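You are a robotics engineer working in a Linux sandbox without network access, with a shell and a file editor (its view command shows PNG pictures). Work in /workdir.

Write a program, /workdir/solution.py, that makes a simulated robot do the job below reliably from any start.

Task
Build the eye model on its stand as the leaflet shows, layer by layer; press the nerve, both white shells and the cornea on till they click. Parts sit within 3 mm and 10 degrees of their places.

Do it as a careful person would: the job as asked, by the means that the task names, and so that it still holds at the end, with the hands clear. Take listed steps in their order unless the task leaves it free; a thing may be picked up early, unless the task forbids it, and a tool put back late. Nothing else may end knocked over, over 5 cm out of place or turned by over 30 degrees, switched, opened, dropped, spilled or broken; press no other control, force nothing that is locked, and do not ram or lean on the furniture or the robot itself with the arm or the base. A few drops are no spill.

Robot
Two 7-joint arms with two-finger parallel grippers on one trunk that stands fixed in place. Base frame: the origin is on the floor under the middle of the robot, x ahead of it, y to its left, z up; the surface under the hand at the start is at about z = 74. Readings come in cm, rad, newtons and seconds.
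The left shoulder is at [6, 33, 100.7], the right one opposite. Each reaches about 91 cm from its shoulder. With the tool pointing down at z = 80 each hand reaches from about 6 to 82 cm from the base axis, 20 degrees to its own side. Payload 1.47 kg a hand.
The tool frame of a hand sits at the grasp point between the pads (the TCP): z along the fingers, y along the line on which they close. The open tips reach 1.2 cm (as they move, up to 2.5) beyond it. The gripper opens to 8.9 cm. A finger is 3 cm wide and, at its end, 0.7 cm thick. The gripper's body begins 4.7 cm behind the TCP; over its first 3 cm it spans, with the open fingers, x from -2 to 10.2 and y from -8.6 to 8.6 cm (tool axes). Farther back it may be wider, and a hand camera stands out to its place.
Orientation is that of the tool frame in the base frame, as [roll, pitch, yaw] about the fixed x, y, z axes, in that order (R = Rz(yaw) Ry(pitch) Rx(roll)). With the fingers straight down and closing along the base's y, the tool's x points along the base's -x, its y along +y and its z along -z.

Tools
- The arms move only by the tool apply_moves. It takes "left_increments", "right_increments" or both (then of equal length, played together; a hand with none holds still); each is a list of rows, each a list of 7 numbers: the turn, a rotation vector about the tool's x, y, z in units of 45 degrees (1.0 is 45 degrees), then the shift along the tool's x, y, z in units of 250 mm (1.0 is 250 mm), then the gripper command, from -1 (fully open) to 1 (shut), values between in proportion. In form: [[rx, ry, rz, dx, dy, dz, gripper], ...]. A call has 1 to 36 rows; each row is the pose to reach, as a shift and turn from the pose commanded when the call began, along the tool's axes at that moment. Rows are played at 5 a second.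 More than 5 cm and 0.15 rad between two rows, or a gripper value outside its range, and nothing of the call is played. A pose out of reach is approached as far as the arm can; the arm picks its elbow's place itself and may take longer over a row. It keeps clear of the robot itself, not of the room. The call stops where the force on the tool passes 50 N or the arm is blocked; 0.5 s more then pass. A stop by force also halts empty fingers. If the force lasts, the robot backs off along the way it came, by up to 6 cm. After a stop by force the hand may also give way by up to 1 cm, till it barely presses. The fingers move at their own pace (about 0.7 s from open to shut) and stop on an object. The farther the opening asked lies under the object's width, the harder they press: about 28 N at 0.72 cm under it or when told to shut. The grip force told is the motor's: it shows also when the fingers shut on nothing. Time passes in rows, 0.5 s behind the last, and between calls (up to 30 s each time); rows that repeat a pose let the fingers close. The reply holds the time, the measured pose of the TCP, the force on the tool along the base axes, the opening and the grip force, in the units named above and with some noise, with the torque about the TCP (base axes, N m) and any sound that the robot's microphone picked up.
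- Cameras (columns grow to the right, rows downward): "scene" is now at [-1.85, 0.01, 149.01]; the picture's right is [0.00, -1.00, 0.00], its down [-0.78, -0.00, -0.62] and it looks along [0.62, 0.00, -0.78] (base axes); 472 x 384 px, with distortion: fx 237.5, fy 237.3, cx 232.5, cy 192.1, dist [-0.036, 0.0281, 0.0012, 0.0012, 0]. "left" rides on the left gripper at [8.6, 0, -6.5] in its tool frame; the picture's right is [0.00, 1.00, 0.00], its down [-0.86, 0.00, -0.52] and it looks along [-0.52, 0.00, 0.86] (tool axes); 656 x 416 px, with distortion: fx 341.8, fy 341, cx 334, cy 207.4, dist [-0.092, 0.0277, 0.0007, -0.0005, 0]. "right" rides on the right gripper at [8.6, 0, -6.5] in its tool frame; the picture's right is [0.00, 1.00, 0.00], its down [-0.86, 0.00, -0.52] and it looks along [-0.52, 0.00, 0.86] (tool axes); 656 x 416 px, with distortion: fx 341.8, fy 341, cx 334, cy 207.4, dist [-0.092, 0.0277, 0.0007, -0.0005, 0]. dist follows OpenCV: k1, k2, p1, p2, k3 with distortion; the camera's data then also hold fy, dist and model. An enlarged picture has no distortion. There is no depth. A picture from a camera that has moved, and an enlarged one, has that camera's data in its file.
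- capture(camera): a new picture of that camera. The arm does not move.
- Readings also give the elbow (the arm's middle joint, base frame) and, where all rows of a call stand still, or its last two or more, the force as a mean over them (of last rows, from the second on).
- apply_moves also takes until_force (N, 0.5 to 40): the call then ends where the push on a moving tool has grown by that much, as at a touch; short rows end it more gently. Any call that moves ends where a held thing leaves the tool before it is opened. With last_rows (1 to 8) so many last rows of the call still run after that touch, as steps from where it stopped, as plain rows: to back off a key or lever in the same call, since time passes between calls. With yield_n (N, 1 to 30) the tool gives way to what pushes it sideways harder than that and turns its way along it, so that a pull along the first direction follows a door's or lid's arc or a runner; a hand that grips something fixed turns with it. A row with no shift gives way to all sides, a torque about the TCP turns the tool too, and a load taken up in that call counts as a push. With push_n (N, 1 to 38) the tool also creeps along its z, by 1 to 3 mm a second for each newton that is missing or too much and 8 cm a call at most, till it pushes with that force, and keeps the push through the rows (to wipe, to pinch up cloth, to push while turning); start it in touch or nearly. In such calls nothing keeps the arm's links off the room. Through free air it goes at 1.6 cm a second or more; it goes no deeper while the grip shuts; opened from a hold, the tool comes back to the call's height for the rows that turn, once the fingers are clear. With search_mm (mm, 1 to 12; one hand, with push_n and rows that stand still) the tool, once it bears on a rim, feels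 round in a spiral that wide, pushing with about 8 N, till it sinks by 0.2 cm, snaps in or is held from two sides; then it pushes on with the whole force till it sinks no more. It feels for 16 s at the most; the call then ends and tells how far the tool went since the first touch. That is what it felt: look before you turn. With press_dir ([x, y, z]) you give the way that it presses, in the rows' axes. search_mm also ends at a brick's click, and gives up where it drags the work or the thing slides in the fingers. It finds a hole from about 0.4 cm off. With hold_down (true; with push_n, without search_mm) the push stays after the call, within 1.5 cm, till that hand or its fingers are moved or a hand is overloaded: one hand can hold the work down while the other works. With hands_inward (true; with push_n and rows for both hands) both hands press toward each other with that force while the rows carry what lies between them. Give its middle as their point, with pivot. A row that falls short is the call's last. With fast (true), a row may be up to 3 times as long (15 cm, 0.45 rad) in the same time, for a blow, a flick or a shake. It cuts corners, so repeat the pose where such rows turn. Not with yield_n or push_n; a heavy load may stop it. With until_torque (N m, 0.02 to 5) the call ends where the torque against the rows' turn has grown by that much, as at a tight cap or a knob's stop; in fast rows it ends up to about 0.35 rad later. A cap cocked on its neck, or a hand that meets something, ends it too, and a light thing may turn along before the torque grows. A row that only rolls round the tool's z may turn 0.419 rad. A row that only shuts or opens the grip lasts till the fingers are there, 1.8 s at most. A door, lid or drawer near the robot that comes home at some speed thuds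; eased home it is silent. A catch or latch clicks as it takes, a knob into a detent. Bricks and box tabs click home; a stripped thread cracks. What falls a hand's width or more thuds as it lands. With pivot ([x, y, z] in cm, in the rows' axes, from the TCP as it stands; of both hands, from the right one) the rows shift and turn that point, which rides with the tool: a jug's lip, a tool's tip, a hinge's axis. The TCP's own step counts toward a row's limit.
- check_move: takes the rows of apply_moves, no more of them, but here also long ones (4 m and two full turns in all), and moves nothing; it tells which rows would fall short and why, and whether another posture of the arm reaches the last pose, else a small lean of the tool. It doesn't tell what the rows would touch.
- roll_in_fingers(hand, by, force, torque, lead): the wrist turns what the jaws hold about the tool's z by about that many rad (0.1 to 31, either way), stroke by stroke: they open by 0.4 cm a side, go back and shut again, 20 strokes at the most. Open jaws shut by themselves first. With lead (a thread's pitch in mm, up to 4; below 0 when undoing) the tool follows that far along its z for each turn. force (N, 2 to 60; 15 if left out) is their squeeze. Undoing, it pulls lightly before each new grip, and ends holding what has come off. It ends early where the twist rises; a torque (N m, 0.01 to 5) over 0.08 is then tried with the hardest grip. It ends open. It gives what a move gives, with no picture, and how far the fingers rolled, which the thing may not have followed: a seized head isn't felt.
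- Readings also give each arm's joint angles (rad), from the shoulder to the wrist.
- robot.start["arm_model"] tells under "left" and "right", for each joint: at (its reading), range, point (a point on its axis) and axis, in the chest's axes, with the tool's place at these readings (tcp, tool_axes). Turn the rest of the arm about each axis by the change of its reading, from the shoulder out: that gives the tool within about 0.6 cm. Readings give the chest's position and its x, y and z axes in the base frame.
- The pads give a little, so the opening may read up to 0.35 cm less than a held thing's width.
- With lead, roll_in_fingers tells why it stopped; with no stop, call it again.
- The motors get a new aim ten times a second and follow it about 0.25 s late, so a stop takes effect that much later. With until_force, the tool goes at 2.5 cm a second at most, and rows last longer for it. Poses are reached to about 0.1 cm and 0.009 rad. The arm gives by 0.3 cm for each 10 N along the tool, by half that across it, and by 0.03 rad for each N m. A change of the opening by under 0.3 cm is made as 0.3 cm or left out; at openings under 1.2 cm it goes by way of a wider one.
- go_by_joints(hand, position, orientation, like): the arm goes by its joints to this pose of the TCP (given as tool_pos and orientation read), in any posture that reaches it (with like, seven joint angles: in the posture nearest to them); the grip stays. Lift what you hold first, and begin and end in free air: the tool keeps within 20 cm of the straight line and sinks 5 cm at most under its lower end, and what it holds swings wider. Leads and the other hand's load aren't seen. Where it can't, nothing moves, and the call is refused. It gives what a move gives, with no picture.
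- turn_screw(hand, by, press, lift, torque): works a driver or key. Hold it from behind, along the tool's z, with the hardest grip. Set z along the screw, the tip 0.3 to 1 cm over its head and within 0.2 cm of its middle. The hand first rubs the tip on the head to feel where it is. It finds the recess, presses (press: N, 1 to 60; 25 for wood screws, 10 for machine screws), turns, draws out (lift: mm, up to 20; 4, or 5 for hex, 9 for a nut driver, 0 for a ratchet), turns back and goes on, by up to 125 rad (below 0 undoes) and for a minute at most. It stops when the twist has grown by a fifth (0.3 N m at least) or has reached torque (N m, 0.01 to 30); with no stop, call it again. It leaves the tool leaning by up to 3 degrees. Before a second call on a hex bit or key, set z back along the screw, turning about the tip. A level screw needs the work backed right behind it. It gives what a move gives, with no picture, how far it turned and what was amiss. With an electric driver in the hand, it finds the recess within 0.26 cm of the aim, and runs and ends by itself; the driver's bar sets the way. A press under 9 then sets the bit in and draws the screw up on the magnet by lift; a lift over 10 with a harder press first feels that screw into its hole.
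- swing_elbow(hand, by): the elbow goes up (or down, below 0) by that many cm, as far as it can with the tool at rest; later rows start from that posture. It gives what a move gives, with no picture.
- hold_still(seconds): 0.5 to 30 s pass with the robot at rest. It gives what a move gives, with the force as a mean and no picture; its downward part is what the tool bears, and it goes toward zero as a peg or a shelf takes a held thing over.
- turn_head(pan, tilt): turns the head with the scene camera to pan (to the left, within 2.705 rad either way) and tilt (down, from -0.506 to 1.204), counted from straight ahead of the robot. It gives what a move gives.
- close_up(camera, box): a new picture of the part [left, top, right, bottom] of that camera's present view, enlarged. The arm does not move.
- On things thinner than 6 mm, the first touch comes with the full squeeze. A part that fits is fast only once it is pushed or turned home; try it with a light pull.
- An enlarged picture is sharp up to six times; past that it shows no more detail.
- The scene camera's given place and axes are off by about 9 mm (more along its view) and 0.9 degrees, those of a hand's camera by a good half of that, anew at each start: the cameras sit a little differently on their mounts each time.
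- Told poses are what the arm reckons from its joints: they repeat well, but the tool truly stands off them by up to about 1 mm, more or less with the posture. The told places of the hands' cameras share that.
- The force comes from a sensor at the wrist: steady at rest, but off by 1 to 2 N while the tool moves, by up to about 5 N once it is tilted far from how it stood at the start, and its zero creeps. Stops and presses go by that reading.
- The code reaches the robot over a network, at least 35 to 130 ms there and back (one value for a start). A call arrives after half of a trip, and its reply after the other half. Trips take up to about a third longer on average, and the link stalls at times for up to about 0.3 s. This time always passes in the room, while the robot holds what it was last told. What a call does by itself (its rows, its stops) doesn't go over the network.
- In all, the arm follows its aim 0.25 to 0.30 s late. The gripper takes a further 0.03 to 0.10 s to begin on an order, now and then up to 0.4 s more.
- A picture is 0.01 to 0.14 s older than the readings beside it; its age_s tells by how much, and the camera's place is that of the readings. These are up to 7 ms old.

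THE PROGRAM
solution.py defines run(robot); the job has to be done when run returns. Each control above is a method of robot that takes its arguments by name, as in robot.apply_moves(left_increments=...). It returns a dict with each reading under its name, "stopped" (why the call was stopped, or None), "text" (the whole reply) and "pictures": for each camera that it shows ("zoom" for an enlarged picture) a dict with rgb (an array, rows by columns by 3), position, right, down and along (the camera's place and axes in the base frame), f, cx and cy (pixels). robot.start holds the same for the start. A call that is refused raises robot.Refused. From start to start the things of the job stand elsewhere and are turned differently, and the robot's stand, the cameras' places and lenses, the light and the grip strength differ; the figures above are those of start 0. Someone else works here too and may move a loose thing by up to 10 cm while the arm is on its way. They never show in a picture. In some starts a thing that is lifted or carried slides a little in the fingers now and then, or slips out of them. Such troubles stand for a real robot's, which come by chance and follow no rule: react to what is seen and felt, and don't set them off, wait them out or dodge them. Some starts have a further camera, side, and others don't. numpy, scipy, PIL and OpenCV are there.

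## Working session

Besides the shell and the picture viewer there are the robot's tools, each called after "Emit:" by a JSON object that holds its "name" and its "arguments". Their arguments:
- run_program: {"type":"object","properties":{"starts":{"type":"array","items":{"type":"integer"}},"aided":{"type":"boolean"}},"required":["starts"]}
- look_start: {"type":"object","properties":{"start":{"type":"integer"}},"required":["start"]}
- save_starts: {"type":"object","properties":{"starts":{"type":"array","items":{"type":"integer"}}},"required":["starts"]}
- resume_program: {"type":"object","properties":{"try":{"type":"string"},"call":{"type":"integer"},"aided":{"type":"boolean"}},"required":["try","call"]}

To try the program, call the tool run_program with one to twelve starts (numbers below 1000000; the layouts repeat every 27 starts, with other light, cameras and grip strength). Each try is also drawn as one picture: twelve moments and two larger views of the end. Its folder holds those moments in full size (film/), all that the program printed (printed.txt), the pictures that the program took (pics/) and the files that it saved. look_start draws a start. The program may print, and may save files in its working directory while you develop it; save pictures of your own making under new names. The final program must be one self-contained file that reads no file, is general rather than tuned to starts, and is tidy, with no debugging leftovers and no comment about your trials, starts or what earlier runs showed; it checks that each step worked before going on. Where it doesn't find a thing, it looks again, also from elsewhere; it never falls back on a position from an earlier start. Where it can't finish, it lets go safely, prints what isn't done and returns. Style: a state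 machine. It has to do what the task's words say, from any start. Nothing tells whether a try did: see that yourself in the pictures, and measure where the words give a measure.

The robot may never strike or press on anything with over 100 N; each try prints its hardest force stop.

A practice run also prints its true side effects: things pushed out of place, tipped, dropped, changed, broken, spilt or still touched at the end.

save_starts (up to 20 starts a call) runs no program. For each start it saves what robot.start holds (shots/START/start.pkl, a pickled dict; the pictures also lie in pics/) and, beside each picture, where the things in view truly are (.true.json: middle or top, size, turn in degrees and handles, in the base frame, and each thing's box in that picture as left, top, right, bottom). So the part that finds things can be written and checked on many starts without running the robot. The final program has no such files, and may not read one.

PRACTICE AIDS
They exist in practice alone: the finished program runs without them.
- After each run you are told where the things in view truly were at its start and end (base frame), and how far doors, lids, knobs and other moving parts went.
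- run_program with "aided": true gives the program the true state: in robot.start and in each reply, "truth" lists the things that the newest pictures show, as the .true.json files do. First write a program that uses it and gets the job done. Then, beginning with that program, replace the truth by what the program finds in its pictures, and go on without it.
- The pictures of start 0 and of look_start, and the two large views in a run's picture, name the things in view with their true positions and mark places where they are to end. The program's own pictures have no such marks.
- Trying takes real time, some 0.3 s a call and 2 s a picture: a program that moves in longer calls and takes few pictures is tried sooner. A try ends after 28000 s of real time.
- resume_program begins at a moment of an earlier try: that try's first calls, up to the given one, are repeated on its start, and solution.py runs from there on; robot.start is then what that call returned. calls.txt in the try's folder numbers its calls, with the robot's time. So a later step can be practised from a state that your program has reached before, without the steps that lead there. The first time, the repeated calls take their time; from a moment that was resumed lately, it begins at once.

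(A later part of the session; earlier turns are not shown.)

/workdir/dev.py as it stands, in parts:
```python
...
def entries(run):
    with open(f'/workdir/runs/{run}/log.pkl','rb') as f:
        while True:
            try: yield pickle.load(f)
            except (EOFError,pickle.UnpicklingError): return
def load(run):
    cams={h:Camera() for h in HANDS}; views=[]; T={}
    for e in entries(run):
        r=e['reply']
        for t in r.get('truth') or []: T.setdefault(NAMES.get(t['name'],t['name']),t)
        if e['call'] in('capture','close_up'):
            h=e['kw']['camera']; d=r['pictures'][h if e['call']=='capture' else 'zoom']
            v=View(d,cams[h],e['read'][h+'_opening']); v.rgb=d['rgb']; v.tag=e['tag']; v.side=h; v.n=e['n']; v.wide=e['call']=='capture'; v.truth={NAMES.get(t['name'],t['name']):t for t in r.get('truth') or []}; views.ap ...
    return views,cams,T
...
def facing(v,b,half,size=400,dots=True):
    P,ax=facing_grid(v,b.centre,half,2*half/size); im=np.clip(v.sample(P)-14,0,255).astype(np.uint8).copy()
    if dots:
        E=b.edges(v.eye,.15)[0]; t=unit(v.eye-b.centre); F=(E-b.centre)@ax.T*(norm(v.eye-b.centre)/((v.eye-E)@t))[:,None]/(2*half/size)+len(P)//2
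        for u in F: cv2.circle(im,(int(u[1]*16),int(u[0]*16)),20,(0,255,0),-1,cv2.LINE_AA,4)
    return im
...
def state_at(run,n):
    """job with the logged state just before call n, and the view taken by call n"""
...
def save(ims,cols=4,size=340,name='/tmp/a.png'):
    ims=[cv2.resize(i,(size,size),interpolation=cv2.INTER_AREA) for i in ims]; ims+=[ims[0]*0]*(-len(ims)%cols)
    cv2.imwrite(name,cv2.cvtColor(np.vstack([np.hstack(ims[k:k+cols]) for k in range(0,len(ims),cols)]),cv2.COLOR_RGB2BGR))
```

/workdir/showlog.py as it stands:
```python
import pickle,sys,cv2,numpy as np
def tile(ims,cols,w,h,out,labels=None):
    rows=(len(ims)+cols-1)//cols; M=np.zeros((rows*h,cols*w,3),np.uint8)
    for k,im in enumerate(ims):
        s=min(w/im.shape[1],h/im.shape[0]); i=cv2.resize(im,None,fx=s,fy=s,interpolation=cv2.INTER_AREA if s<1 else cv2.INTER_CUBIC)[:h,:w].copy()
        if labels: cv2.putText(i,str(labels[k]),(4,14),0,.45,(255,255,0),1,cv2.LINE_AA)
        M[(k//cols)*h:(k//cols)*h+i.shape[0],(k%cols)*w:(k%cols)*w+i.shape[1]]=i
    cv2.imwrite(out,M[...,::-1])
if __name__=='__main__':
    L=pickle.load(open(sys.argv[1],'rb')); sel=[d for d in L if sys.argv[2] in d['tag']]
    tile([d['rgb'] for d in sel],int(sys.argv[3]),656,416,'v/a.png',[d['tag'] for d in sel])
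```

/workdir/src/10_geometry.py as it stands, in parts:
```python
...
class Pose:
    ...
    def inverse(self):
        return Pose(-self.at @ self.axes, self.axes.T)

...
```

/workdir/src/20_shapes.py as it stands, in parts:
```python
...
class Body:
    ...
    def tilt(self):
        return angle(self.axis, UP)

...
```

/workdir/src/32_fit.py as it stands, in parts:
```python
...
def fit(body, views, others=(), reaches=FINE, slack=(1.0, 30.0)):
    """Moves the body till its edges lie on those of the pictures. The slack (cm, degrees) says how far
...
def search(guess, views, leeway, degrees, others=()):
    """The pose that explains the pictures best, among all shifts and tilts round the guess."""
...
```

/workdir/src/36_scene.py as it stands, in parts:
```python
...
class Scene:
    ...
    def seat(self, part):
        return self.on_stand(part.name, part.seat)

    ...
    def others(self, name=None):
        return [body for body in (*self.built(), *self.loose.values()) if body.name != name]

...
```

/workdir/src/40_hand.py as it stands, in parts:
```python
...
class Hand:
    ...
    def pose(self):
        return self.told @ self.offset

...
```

```bash
cd /workdir && cat > sumlog.py <<'E'
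import sys,glob,re,collections
T=collections.defaultdict(list);V=collections.defaultdict(list);I=collections.defaultdict(list);G=collections.defaultdict(list)
for f in sorted(glob.glob(f'runs/{sys.argv[1]}_*/dev.txt')):
    done=0
    for l in open(f):
        w=l.split()
        if len(w)<4: continue
        if w[2]=='>' and w[3]=='accept': done+=1
        if w[2]=='track': T[done].append(float(w[-1]))
        m=re.search(r'verify ([a-z ]+) \[(.*?)\] (\S+) (\S+)',l)
        if m: V[m[1]].append('%s:%.0f/%s/%s'%(f[14:-8],float(m[3]),m[4][1:],m[2].split()[2].replace('0.','.')))
        m=re.search(r'inspect ([a-z ]+) \[(.*?)\] (\S+)',l)
        if m: I[m[1]].append(float(m[3]))
        m=re.search(r'guide ([a-z ]+) \[(.*?)\] \[.*?\] (\S+)',l)
        if m: G[m[1]].append(float(m[3]))
lo=lambda v:' '.join('%.2f'%x for x in sorted(v)[:4])+' med %.2f'%sorted(v)[len(v)//2]
print('track',*['%d: %s'%(k,lo(v)) for k,v in T.items()],sep='\n  ')
print('inspect',*['%s: %s'%(k,lo(v)) for k,v in I.items()],sep='\n  ')
print('guide',*['%s: %s'%(k,lo(v)) for k,v in G.items()],sep='\n  ')
for k in sys.argv[2:]: print(k,*V[k])
E
python sumlog.py 011 lens ring iris "front shell" cornea; echo; awk '$1>=440 && $1<=475' runs/011_start27/dev.txt | cut -c1-150; echo; awk '$1>=520 && $1<=545' runs/011_start29/dev.txt | cut -c1-150; echo; awk '$1>=290 && $1<=315' runs/011_start33/dev.txt | cut -c1-150
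```

```text
track
  0: 0.81 0.82 0.82 0.82 med 0.87
  1: 0.00 0.00 0.00 0.72 med 0.79
  2: 0.65 0.67 0.68 0.69 med 0.75
  3: 0.62 0.62 0.67 0.67 med 0.74
  4: 0.63 0.63 0.67 0.67 med 0.72
  5: 0.61 0.65 0.65 0.67 med 0.73
  6: 0.57 0.58 0.59 0.62 med 0.66
  7: 0.52 0.52 0.52 0.53 med 0.63
  8: 0.56 0.61 0.62 0.62 med 0.71
  9: 0.12 0.65 0.65 0.66 med 0.74
inspect
  nerve: 0.69 0.70 0.71 0.74 med 0.79
  back shell: 0.81 0.86 0.87 0.87 med 0.87
  choroid: 0.82 0.84 0.85 0.86 med 0.86
  retina: 0.83 0.86 0.89 0.89 med 0.93
  vitreous: 0.39 0.65 0.67 0.68 med 0.73
  lens: 0.98 0.98 0.98 0.98 med 0.98
  ring: 0.79 0.80 0.81 0.81 med 0.81
  iris: 0.82 0.84 0.84 0.84 med 0.84
  front shell: 0.92 0.93 0.95 0.95 med 0.95
  cornea: 0.10 0.36 0.38 0.60 med 0.85
guide
  stand: 0.81 0.82 0.82 0.84 med 0.84
  nerve: 0.00 0.00 0.77 0.79 med 0.79
  back shell: 0.74 0.78 0.79 0.81 med 0.84
  choroid: 0.00 0.76 0.79 0.86 med 0.86
  retina: 0.68 0.93 0.93 0.93 med 0.93
  vitreous: 0.73 0.76 0.77 0.80 med 0.80
  lens: 0.91 0.92 0.93 0.93 med 0.93
  ring: 0.79 0.79 0.79 0.79 med 0.79
  front shell: 0.82 0.85 0.85 0.87 med 0.87
lens 27:0/.94/-.06 29:0/.93/-.07 31:0/.95/-.03 33:0/.90/-.01 34:0/.96/-.07 36:1/.86/-.03 38:0/.93/-.04
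ring 27:0/.79/.06 29:0/.76/.05 31:0/.83/.07 33:0/.84/.07 34:0/.86/.09 36:0/.78/.12 38:0/.75/.10
iris 27:0/.81/.13 29:1/.78/.17 31:1/.77/.17 33:6/.84/.23 33:5/.85/.25 34:0/.87/.00 36:1/.78/.22 36:1/.80/.25 38:2/.78/.12
front shell 27:0/.92/.12 27:0/.87/.04 29:0/.92/.11 29:0/.86/-.01 31:0/.90/.10 31:0/.86/.03 33:0/.90/.20 33:0/.82/.12 34:0/.95/.11 34:0/.88/.02 36:0/.90/.10 36:0/.80/-.01 38:0/.92/.20 38:0/.85/.08
cornea 27:0/.71/.09 27:1/.72/.04 29:1/.76/.08 29:1/.77/.04 31:1/.73/-.02 33:1/.71/.14 33:0/.79/-.01 34:2/.73/.12 34:1/.83/-.00 36:2/.63/.19 36:21/.55/-.15 36:1/.70/-.05

456 #456 felt [0.22 -0.24 0.53] [-4.40 6.80 6.70] n about the tool's z of: [6.109, -1.222]|the right tool went since the first touch: [0.15, -0.21, -0
458 #457  bear [-3.70 6.50 5.30] [51.06 -2.89 85.64] 3.00 False None
459 #458  bear [-2.90 4.90 2.90] [51.05 -2.85 85.64] 5.10 False None
460 #459  bear [-2.80 5.00 2.80] [51.05 -2.85 85.64] 5.10 False None
461 #460  bear [-2.30 4.10 1.50] [51.04 -2.84 85.65] 5.10 False None
464 #462 > align right
464 #463 held [0.31 -0.00 1.35] [-0.00 -0.01 -1.00] along 0.22 0.85 5.60
464 #464 track [0.03 0.01 0.04] 0.73
466 #466 held [0.31 0.00 1.35] [-0.00 -0.01 -1.00] along -0.00 0.88 5.60
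466 #467 track [-0.03 -0.04 -0.04] 0.76
466 #468 guide back shell [0.00 -0.02 0.00] [-0.02 -0.01 0.04] 0.89
468 #470 held [0.31 0.00 1.34] [-0.00 -0.01 -1.00] along -0.00 0.91 5.60
469 #471 > lower right
472 #473 lowered [0.02 0.03 0.16] [0.30 -0.30 1.80] False
473 #474  bear [-0.20 -0.30 6.40] [51.04 -2.65 85.64] 5.10 False None
474 #475  bear [-0.40 -1.00 10.90] [51.04 -2.65 85.64] 6.35 False None
475 #476  bear [-1.00 -1.50 12.50] [51.05 -2.65 85.64] 4.37 False None

520 #518 > verify right
524 #526 track [0.01 0.02 0.02] 0.73
524 #526 verify front shell [0.02 0.02 -0.01] 0.16 0.86 at [48.7 11.5 84.2] t0 err [0.03 0.03 0.08] tilt 0
524 #526 > accept right
524 #526 > choose right
524 #526 > inspect right
530 #532 inspect cornea [0.01 0.01 1.00] 0.91 0.91 at [53.5 -8.4 75.5] t1 err [0.05 0.02 0.04] tilt 0
530 #532 > pick right
530 #532 option 0.44
532 #535 grasp [-0.00 0.00 2.14] [0.00 0.00 -1.00] [-0.01 -0.01 -1.00] 42.50 4.30 [0.46 0.41 0.02 1.95 -0.02 0.78 -2.39]
532 #536 still [0.01 0.05 -0.02] 0.89
536 #539 shut [-0.02 -0.01 -0.07] 1.96 0.00 [-0.60 -0.20 -0.10]
540 #541 > inspect right
543 #547 inspect cornea [0.26 0.96 -0.13] 0.10 0.00 at [52.9 -9.2 74.6] t98 err [-10.50 -1.46 -0.92] tilt 0
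543 #547 > survey right

290 #250 place 3.45 0.42 [-0.00 0.01 -1.00] 43.13 [0.48 0.47 -0.10 1.52 0.06 1.16 -2.42]
290 #250 > align right
290 #251 held [-0.02 0.00 3.06] [0.01 0.00 -1.00] along 0.07 0.77 4.55
290 #252 track [0.18 -0.02 0.02] 0.67
291 #254 held [0.01 -0.00 3.05] [0.00 0.01 -1.00] along -0.08 0.85 4.55
291 #255 track [-0.02 0.02 -0.07] 0.67
291 #256 guide choroid [-0.15 0.08 0.00] [-0.19 0.09 0.08] 0.79
293 #258 held [0.01 0.00 3.05] [0.00 0.01 -1.00] along -0.05 0.86 4.55
294 #259 > lower right
297 #261 lowered [0.01 -0.04 -0.03] [0.30 -0.10 0.50] False
297 #261 seated [0.01 -0.04 -0.03] False
300 #263 > verify right
304 #271 track [-0.02 -0.00 0.04] 0.68
304 #271 verify retina [-0.04 0.00 0.00] 0.13 0.92 at [61.1 -9.2 82.1] t0 err [0.11 0.03 0.02] tilt 0
304 #271 > accept right
304 #271 > choose right
309 #273 > inspect left
314 #279 inspect vitreous [0.00 0.84 0.55] 0.39 0.35 at [52.2 49.4 76.0] t57 err [-9.95 72.88 -0.25] tilt 0
314 #279 > survey left
```

```bash
cd /workdir && awk '$1>=55 && $1<=275' runs/011_start34/dev.txt | grep -v ' bear\| track\| guide\|option' | grep -v 'found [^b]' | cut -c1-160 | grep -v '> [ipcalv]'; echo; awk '$1>=240 && $1<=290' runs/011_start29/dev.txt | grep -v ' bear\| track\| guide' | cut -c1-160 | grep -v '> [ipcalv]'; echo;  awk '$1>=270 && $1<=320' runs/011_start31/dev.txt | grep -v ' bear\| track\| guide' | cut -c1-160 | grep -v '> [ipcalv]'
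```

```text
57 #43 inspect nerve [0.87 0.50 -0.00] 0.82 0.69 at [64.5 18.6 75.5] t90 err [-0.04 0.07 -0.10] tilt 90
61 #46 grasp [0.19 0.00 1.95] [-1.00 -0.00 -0.00] [-0.00 -0.00 -1.00] 43.77 3.00 [0.19 0.62 0.07 1.63 -0.04 0.90 -2.35]
61 #47 still [0.02 -0.02 0.05] 0.84
67 #50 shut [-0.02 -0.04 0.02] 1.53 23.30 [0.10 -0.20 -0.10]
68 #52 held [0.19 -0.00 1.93] [-1.00 0.00 0.01] along -0.04 0.80 1.53
68 #52 > relay left
73 #55 put down [49.51 4.43 74.88] [0.01 -0.07 0.06] [0.01 0.00 -1.00]
79 #63 inspect nerve [0.99 0.17 -0.00] 0.81 0.69 at [49.4 4.5 74.7] t90 err [0.02 0.16 -0.06] tilt 90
83 #66 grasp [-1.41 0.00 1.95] [-1.00 -0.00 -0.00] [-0.00 -0.00 -1.00] 44.11 3.00 [0.38 0.37 0.23 2.07 -0.12 0.72 -2.29]
83 #67 still [0.04 0.02 -0.02] 0.84
88 #70 shut [0.01 -0.01 0.02] 1.53 19.00 [0.00 -0.20 0.10]
90 #72 held [-1.44 0.02 1.98] [-1.00 0.01 -0.00] along 0.05 0.73 1.53
90 #72 > hand_over left
100 #76 held [-1.44 0.02 1.98] [-1.00 0.01 -0.00] along 0.00 0.00 1.53
100 #76 offer [-1.00 0.01 -0.00] [-0.08 0.38 0.20 2.27 1.63 1.45 0.47]
106 #82 inspect nerve [-0.01 -0.01 1.00] 0.74 0.74 at [48.1 2.0 93.8] t1 err [0.20 -0.13 -0.09] tilt 1
109 #85 grasp [0.00 0.00 2.94] [0.00 0.00 -1.00] [0.01 0.01 -1.00] 39.70 3.00 [0.72 0.23 -0.04 1.65 0.02 1.26 -2.46]
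109 #86 still [0.01 0.06 0.00] 0.76
114 #89 shut [-0.03 0.01 -0.04] 1.53 22.70 [-0.10 -0.10 0.00]
127 #95 held [-0.06 0.01 2.95] [-0.02 0.00 -1.00] along 0.20 0.85 1.53
129 #97 place 0.16 0.00 [0.02 -0.00 -1.00] 43.50 [0.55 0.72 -0.21 1.26 0.14 1.15 -2.45]
129 #98 held [-0.07 0.00 2.95] [-0.02 0.01 -1.00] along 0.17 0.80 1.53
131 #101 held [-0.07 0.01 2.96] [-0.02 0.00 -1.00] along 0.15 0.79 1.53
132 #105 held [-0.08 0.00 2.97] [-0.02 0.01 -1.00] along 0.15 0.81 1.53
136 #108 lowered [0.02 -0.03 0.11] [1.80 0.40 1.90] False
141 #112 seated [0.03 -0.02 0.12] False
148 #122 verify nerve [0.04 -0.03 0.10] 0.40 0.84 at [66.7 -7.0 77.8] t0 err [0.15 -0.12 0.01] tilt 0
155 #127 touch [0.08 0.02 0.11] [0.00 0.00 -1.00]
163 #134 pressed [-0.01 -0.03 0.03] True
168 #143 verify nerve [0.04 -0.02 0.00] 0.24 0.85 at [66.8 -7.0 77.7] t0 err [0.06 -0.10 -0.01] tilt 0
179 #152 inspect back shell [0.74 0.10 0.67] 0.88 0.81 at [77.6 18.9 75.8] t48 err [0.01 0.04 0.03] tilt 48
185 #155 grasp [-1.31 -0.00 2.11] [0.79 -0.00 -0.61] [0.09 -0.20 -0.98] 185.36 7.30 [0.15 1.12 -0.08 0.77 0.28 1.16 -0.01]
185 #156 still [0.03 -0.02 0.02] 0.86
191 #159 shut [-0.04 0.05 0.01] 5.81 27.80 [-0.20 -0.70 0.00]
193 #161 held [-1.23 0.02 2.04] [0.81 -0.01 -0.59] along -0.11 0.85 5.81
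197 #163 place 6.67 0.00 [-0.13 -0.80 -0.59] 96.62 [0.00 0.94 0.58 1.19 0.56 1.00 -1.70]
197 #164 held [-1.22 0.04 2.03] [0.81 -0.02 -0.59] along -0.02 0.77 5.81
197 #165 > survey left
212 #181 model [66.71 -6.92 76.95] 0.82
212 #181 boards [66.83 -26.75 74.84 0.29] [66.71 11.34 74.84 -0.27]
212 #182 held [-1.16 0.10 1.91] [0.80 -0.06 -0.60] along -0.11 0.84 5.75
223 #184 place 6.34 0.00 [-0.22 -0.77 -0.60] 86.70 [0.04 1.02 0.57 1.02 0.49 1.15 -1.78]
223 #185 held [-1.04 0.27 1.60] [0.75 -0.16 -0.64] along -0.28 0.83 5.68
223 #186 > survey left
236 #202 model [66.66 -6.96 77.00] 0.85
236 #202 boards [66.83 -26.72 74.84 0.37] [66.67 11.43 74.84 -0.03]
236 #203 held [-1.04 0.28 1.59] [0.75 -0.16 -0.64] along -0.01 0.86 5.68
248 #205 place 6.08 0.00 [-0.10 -0.76 -0.64] 87.88 [0.02 0.85 0.54 1.31 0.57 0.92 -1.89]
248 #206 held [-1.04 0.28 1.60] [0.75 -0.16 -0.64] along 0.00 0.81 5.68
248 #207 > survey left
274 #235 model [23.12 2.48 77.84] 0.37
274 #235 model [22.97 -2.93 77.51] 0.36
274 #235 model [66.65 -6.94 76.98] 0.84
274 #235 boards [66.80 -26.76 74.84 0.18] [66.67 11.45 74.84 0.07]
274 #236 held [-1.02 0.30 1.51] [0.72 -0.18 -0.67] along -0.06 0.84 5.68

243 #228 verify choroid [0.01 -0.00 0.05] 0.20 0.88 at [48.6 11.4 81.8] t0 err [-0.11 -0.10 0.04] tilt 0
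252 #236 inspect retina [0.61 0.01 0.79] 0.83 0.77 at [67.2 -1.2 75.9] t38 err [-0.02 0.03 0.20] tilt 38
252 #236 option 31.51
255 #239 grasp [0.66 0.00 2.83] [-0.61 -0.00 -0.79] [-0.00 -0.00 -1.00] 26.47 6.00 [0.37 0.99 0.20 0.95 -0.17 1.21 -2.61]
255 #240 still [0.01 -0.02 -0.10] 0.88
260 #243 shut [-0.01 -0.03 0.09] 4.48 26.80 [-0.40 -0.20 0.60]
261 #245 held [0.70 -0.02 2.94] [-0.63 0.00 -0.77] along -0.01 0.81 4.48
261 #245 > relay right
271 #249 put down [57.49 -25.00 75.45] [-0.03 -0.01 0.05] [-0.60 0.21 -0.77]
283 #258 inspect retina [0.00 0.00 1.00] 0.93 0.93 at [57.3 -24.8 75.4] t0 err [-0.02 -0.00 -0.00] tilt 0
283 #258 option 3.37
286 #261 grasp [-0.00 -0.00 3.06] [0.00 -0.00 -1.00] [-0.00 -0.00 -1.00] 39.11 6.00 [0.10 0.35 0.06 2.02 -0.03 0.77 -2.45]
286 #262 still [0.01 0.02 -0.01] 0.92

276 #256 inspect retina [0.00 0.00 1.00] 0.93 0.93 at [67.3 -21.9 76.2] t0 err [0.09 -0.09 -0.04] tilt 0
276 #256 option 3.35
279 #259 grasp [0.00 0.00 3.06] [0.00 0.00 -1.00] [-0.00 -0.00 -1.00] 40.27 6.00 [0.15 0.66 0.03 1.51 -0.02 0.98 -2.43]
279 #260 still [0.02 0.01 0.02] 0.93
285 #263 shut [0.02 0.01 0.00] 4.52 27.30 [0.00 -0.50 0.10]
286 #265 held [0.02 0.00 3.03] [0.00 0.00 -1.00] along -0.02 0.88 4.52
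288 #267 place 3.49 0.43 [-0.00 0.00 -1.00] 46.50 [0.31 0.29 0.17 1.78 -0.05 1.08 -2.29]
288 #268 held [0.02 0.00 3.02] [0.00 0.00 -1.00] along -0.01 0.88 4.52
290 #271 held [0.09 0.01 2.57] [-0.03 -0.01 -1.00] along -0.38 0.74 4.48
292 #275 held [0.09 0.00 2.58] [-0.01 -0.01 -1.00] along 0.05 0.75 4.48
292 #275 replan 0.92
293 #277 held [0.08 -0.00 2.58] [0.00 -0.00 -1.00] along 0.10 0.84 4.48
293 #277 > relay right
298 #280 put down [45.61 1.03 75.43] [0.12 0.03 0.06] [-0.00 -0.00 -1.00]
309 #290 inspect retina [-0.00 0.00 1.00] 0.89 0.89 at [45.6 1.1 75.3] t0 err [0.00 0.05 -0.10] tilt 0
309 #290 option 3.49
313 #293 grasp [-0.00 0.00 3.06] [-0.00 0.00 -1.00] [0.00 -0.00 -1.00] 38.73 6.00 [0.79 0.32 -0.12 2.07 0.06 0.74 -2.50]
313 #294 still [-0.03 0.00 0.02] 0.91
318 #297 shut [0.04 -0.06 -0.07] 4.48 27.00 [-0.10 0.80 0.20]
319 #299 held [0.04 0.01 3.02] [0.01 -0.00 -1.00] along 0.02 0.89 4.48
```

```bash
cd /workdir && cat > pics.py <<'E'
from dev import *
ims=[]
for a in sys.argv[2:]:
    run,ns=a.split(':'); ns=[int(n) for n in ns.split(',')]
    for e in entries(run):
        if e.get('n') in ns:
            if 'camera' in e['kw']:
                im=list(e['reply']['pictures'].values())[0]['rgb']; h,w=im.shape[:2]; s=max(h,w); sq=np.zeros((s,s,3),np.uint8); sq[:h,:w]=im
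                sq=cv2.resize(sq,(340,340),interpolation=cv2.INTER_AREA); cv2.putText(sq,'%s #%d'%(run[9:],e['n']),(4,14),0,.5,(0,255,0),1); ims.append(sq)
            else: print(e['n'],e['call'])
save(ims,int(sys.argv[1]))
E
python pics.py 4 011_start38:489,492,496,501,526,549 011_start34:164,185; awk '$1>=415 && $1<=457' runs/011_start27/dev.txt | cut -c1-130 | grep -v '> '; awk '$1>=274 && $1<=300' runs/011_start34/dev.txt | cut -c1-150 | grep -v '> \|found\|bear'; grep -h 'found vitreous' runs/011_start33/dev.txt;  grep -h 'verify iris' runs/011_start33/dev.txt
```

```text
416 #432 grasp [-0.00 0.00 0.94] [-0.00 -0.00 -1.00] [-0.15 0.11 -0.98] 21.95 7.30 [-0.05 0.74 0.10 1.43 0.05 1.12 -2.78]
416 #433 still [-0.07 0.06 -0.01] 0.97
422 #436 shut [-0.06 -0.05 -0.10] 5.72 27.30 [-0.40 -0.30 0.60]
423 #438 held [0.17 -0.01 0.87] [-0.01 -0.01 -1.00] along -0.11 0.88 5.72
426 #440 place 0.58 0.06 [0.01 -0.01 -1.00] 44.35 [0.36 0.27 0.26 1.82 -0.09 1.07 -2.31]
426 #441 held [0.17 -0.01 0.87] [-0.01 -0.01 -1.00] along -0.00 0.85 5.72
426 #442 track [0.19 0.32 0.05] 0.61
428 #444 held [0.17 -0.01 0.87] [-0.01 -0.01 -1.00] along -0.00 0.85 5.72
428 #445 track [-0.06 -0.03 -0.03] 0.72
428 #446 guide back shell [0.01 -0.04 0.00] [-0.01 -0.03 0.04] 0.88
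430 #448 held [0.17 -0.01 0.87] [-0.01 -0.01 -1.00] along -0.01 0.89 5.72
434 #451 lowered [0.13 -0.01 0.52] [-0.70 -1.40 3.20] True
436 #452  bear [0.50 -1.30 5.70] [50.93 -2.67 85.62] 5.10 False None
437 #453  bear [-0.80 -1.50 10.30] [50.95 -2.67 85.62] 6.98 False None
438 #454  bear [0.00 -1.50 11.40] [50.94 -2.68 85.61] 6.98 False None
439 #455  bear [1.10 -0.40 1.90] [50.90 -2.66 85.63] 7.44 False None
456 #456 felt [0.22 -0.24 0.53] [-4.40 6.80 6.70] n about the tool's z of: [6.109, -1.222]|the right tool went since the first tou
274 #235 model [23.12 2.48 77.84] 0.37
274 #235 model [22.97 -2.93 77.51] 0.36
274 #235 model [66.65 -6.94 76.98] 0.84
274 #235 boards [66.80 -26.76 74.84 0.18] [66.67 11.45 74.84 0.07]
274 #236 held [-1.02 0.30 1.51] [0.72 -0.18 -0.67] along -0.06 0.84 5.68
288 #238 place 5.64 0.00 [-0.20 -0.72 -0.67] 78.20 [0.06 0.95 0.53 1.11 0.45 1.11 -1.92]
288 #239 held [-1.03 0.30 1.51] [0.72 -0.18 -0.67] along 0.00 0.83 5.68
288 #240 track [-0.02 0.10 -0.01] 0.82
290 #242 held [-1.02 0.31 1.50] [0.72 -0.19 -0.66] along -0.01 0.84 5.68
290 #243 track [-0.01 0.03 0.00] 0.97
290 #244 guide nerve [0.00 0.00 0.00] [0.00 0.00 0.00] 0.00
292 #246 held [-1.02 0.30 1.51] [0.72 -0.18 -0.67] along 0.00 0.85 5.68
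296 #249 lowered [0.02 -0.04 0.29] [-1.10 0.60 4.60] False
42 #35 found vitreous 0.48 at [52.2 49.4 75.5] t52 err [-9.96 72.91 -0.75] tilt 0
332 #296 found vitreous 0.45 at [62.1 -23.4 76.8] t2 err [-0.08 0.05 0.56] tilt 0
505 #466 verify iris [0.05 0.02 0.23] 5.81 0.84 at [61.1 -9.1 84.9] t6 err [-0.12 -0.02 0.09] tilt 6
526 #486 verify iris [-0.01 0.07 0.25] 5.01 0.85 at [61.0 -9.1 84.9] t5 err [-0.09 0.02 0.11] tilt 5
```

View /tmp/a.png

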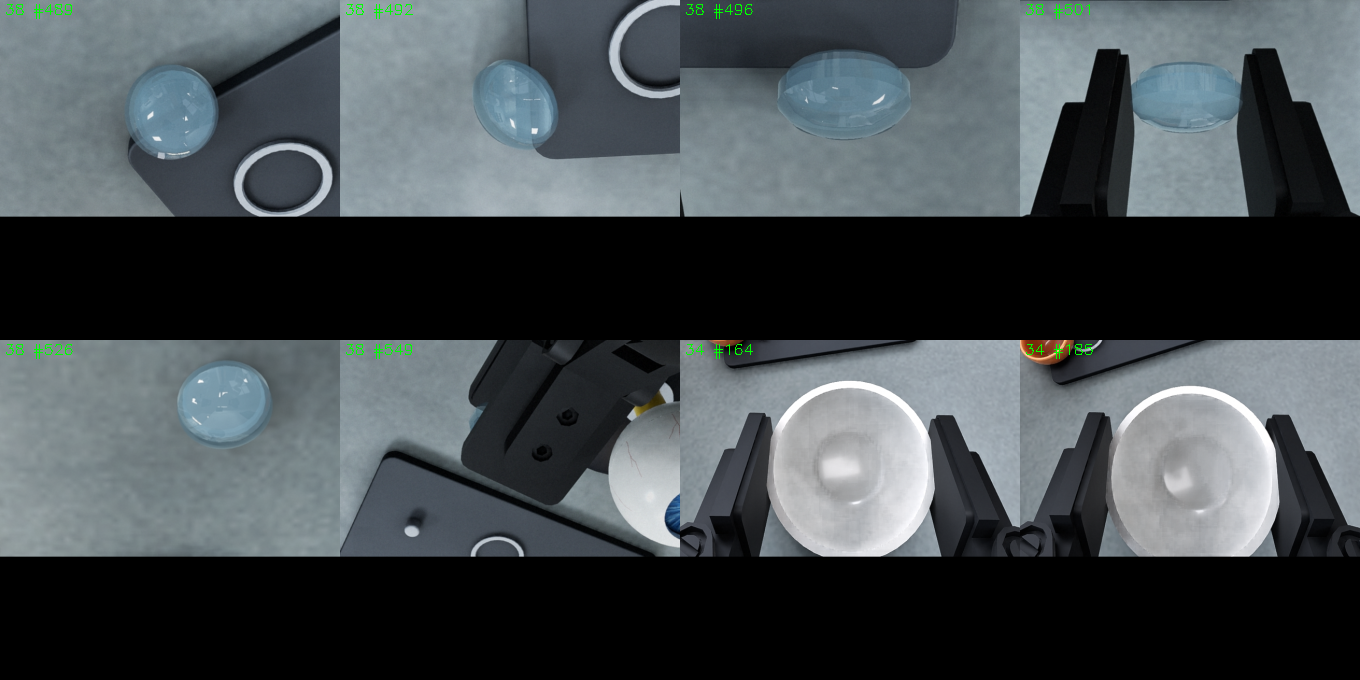

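```bash
cd /workdir
cat > t20.py <<'E'
from dev import *
for e in entries('011_start36'):
    if e.get('n') in (576,577,580): print(e['n'],e['read']['right_ft_force'],e['read']['right_tool_pos'])
F=lambda b,v,o:fit(b,v,o,(0.15,0.15,0.12,0.1,0.08),(0.4,8))
job,v=state_at('011_start38',501); g=job.hand.pose@job.hand.held; print(job.hand.held.axis)
for b in (F(g,[v],()),search(g,[v],.8,0),search(g,[v],.8,30)): h=job.hand.pose.inverse()@b; print(h.centre,h.axis,b.support,b.merit)
ims=[facing(v,b,2.2,340) for b in(F(g,[v],()),b)]
job,v1=state_at('011_start36',564); _,v2=state_at('011_start36',568); g=job.scene.seat(job.part); o=job.scene.others('cornea')
for b in (F(g,[v1,v2],o),search(g,[v1,v2],.8,0,o),search(g,[v1,v2],.8,30,o)): print(b.centre-g.centre,b.tilt(),b.support,b.merit)
ims+=[facing(v,F(g,[v1,v2],o),2.2,340) for v in(v1,v2)]
save(ims)
E
python t20.py
```

```text
576 [-2.3, -2.3, 0.8] [63.28, 6.53, 87.83]
577 [0.1, -0.9, -11.9] [63.27, 6.55, 91.91]
580 [0.5, -0.3, -11.7] [62.32, 6.56, 96.04]
[-0.49 -0.01 -0.87]
[-0.38  0.02  2.32] [-0.44 -0.01 -0.9 ] 0.8391799903047186 24.802279554017044
[-0.18  0.01  2.15] [-0.49 -0.01 -0.87] 0.7865159645544089 21.8932184049484
[-0.54  0.03  2.59] [-0.91  0.01 -0.41] 0.8764068987250748 31.702379429879116
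[ 0.02 -0.    0.05] 8.40223695203263 0.37314613692985477 8.046075062284029
[ 0.03 -0.01  0.1 ] 0.00795150786453351 0.4130840970346425 13.796259838226385
[ 0.1  -0.02  0.14] 6.78133949045827 0.5228249107458911 31.863962236662424
```

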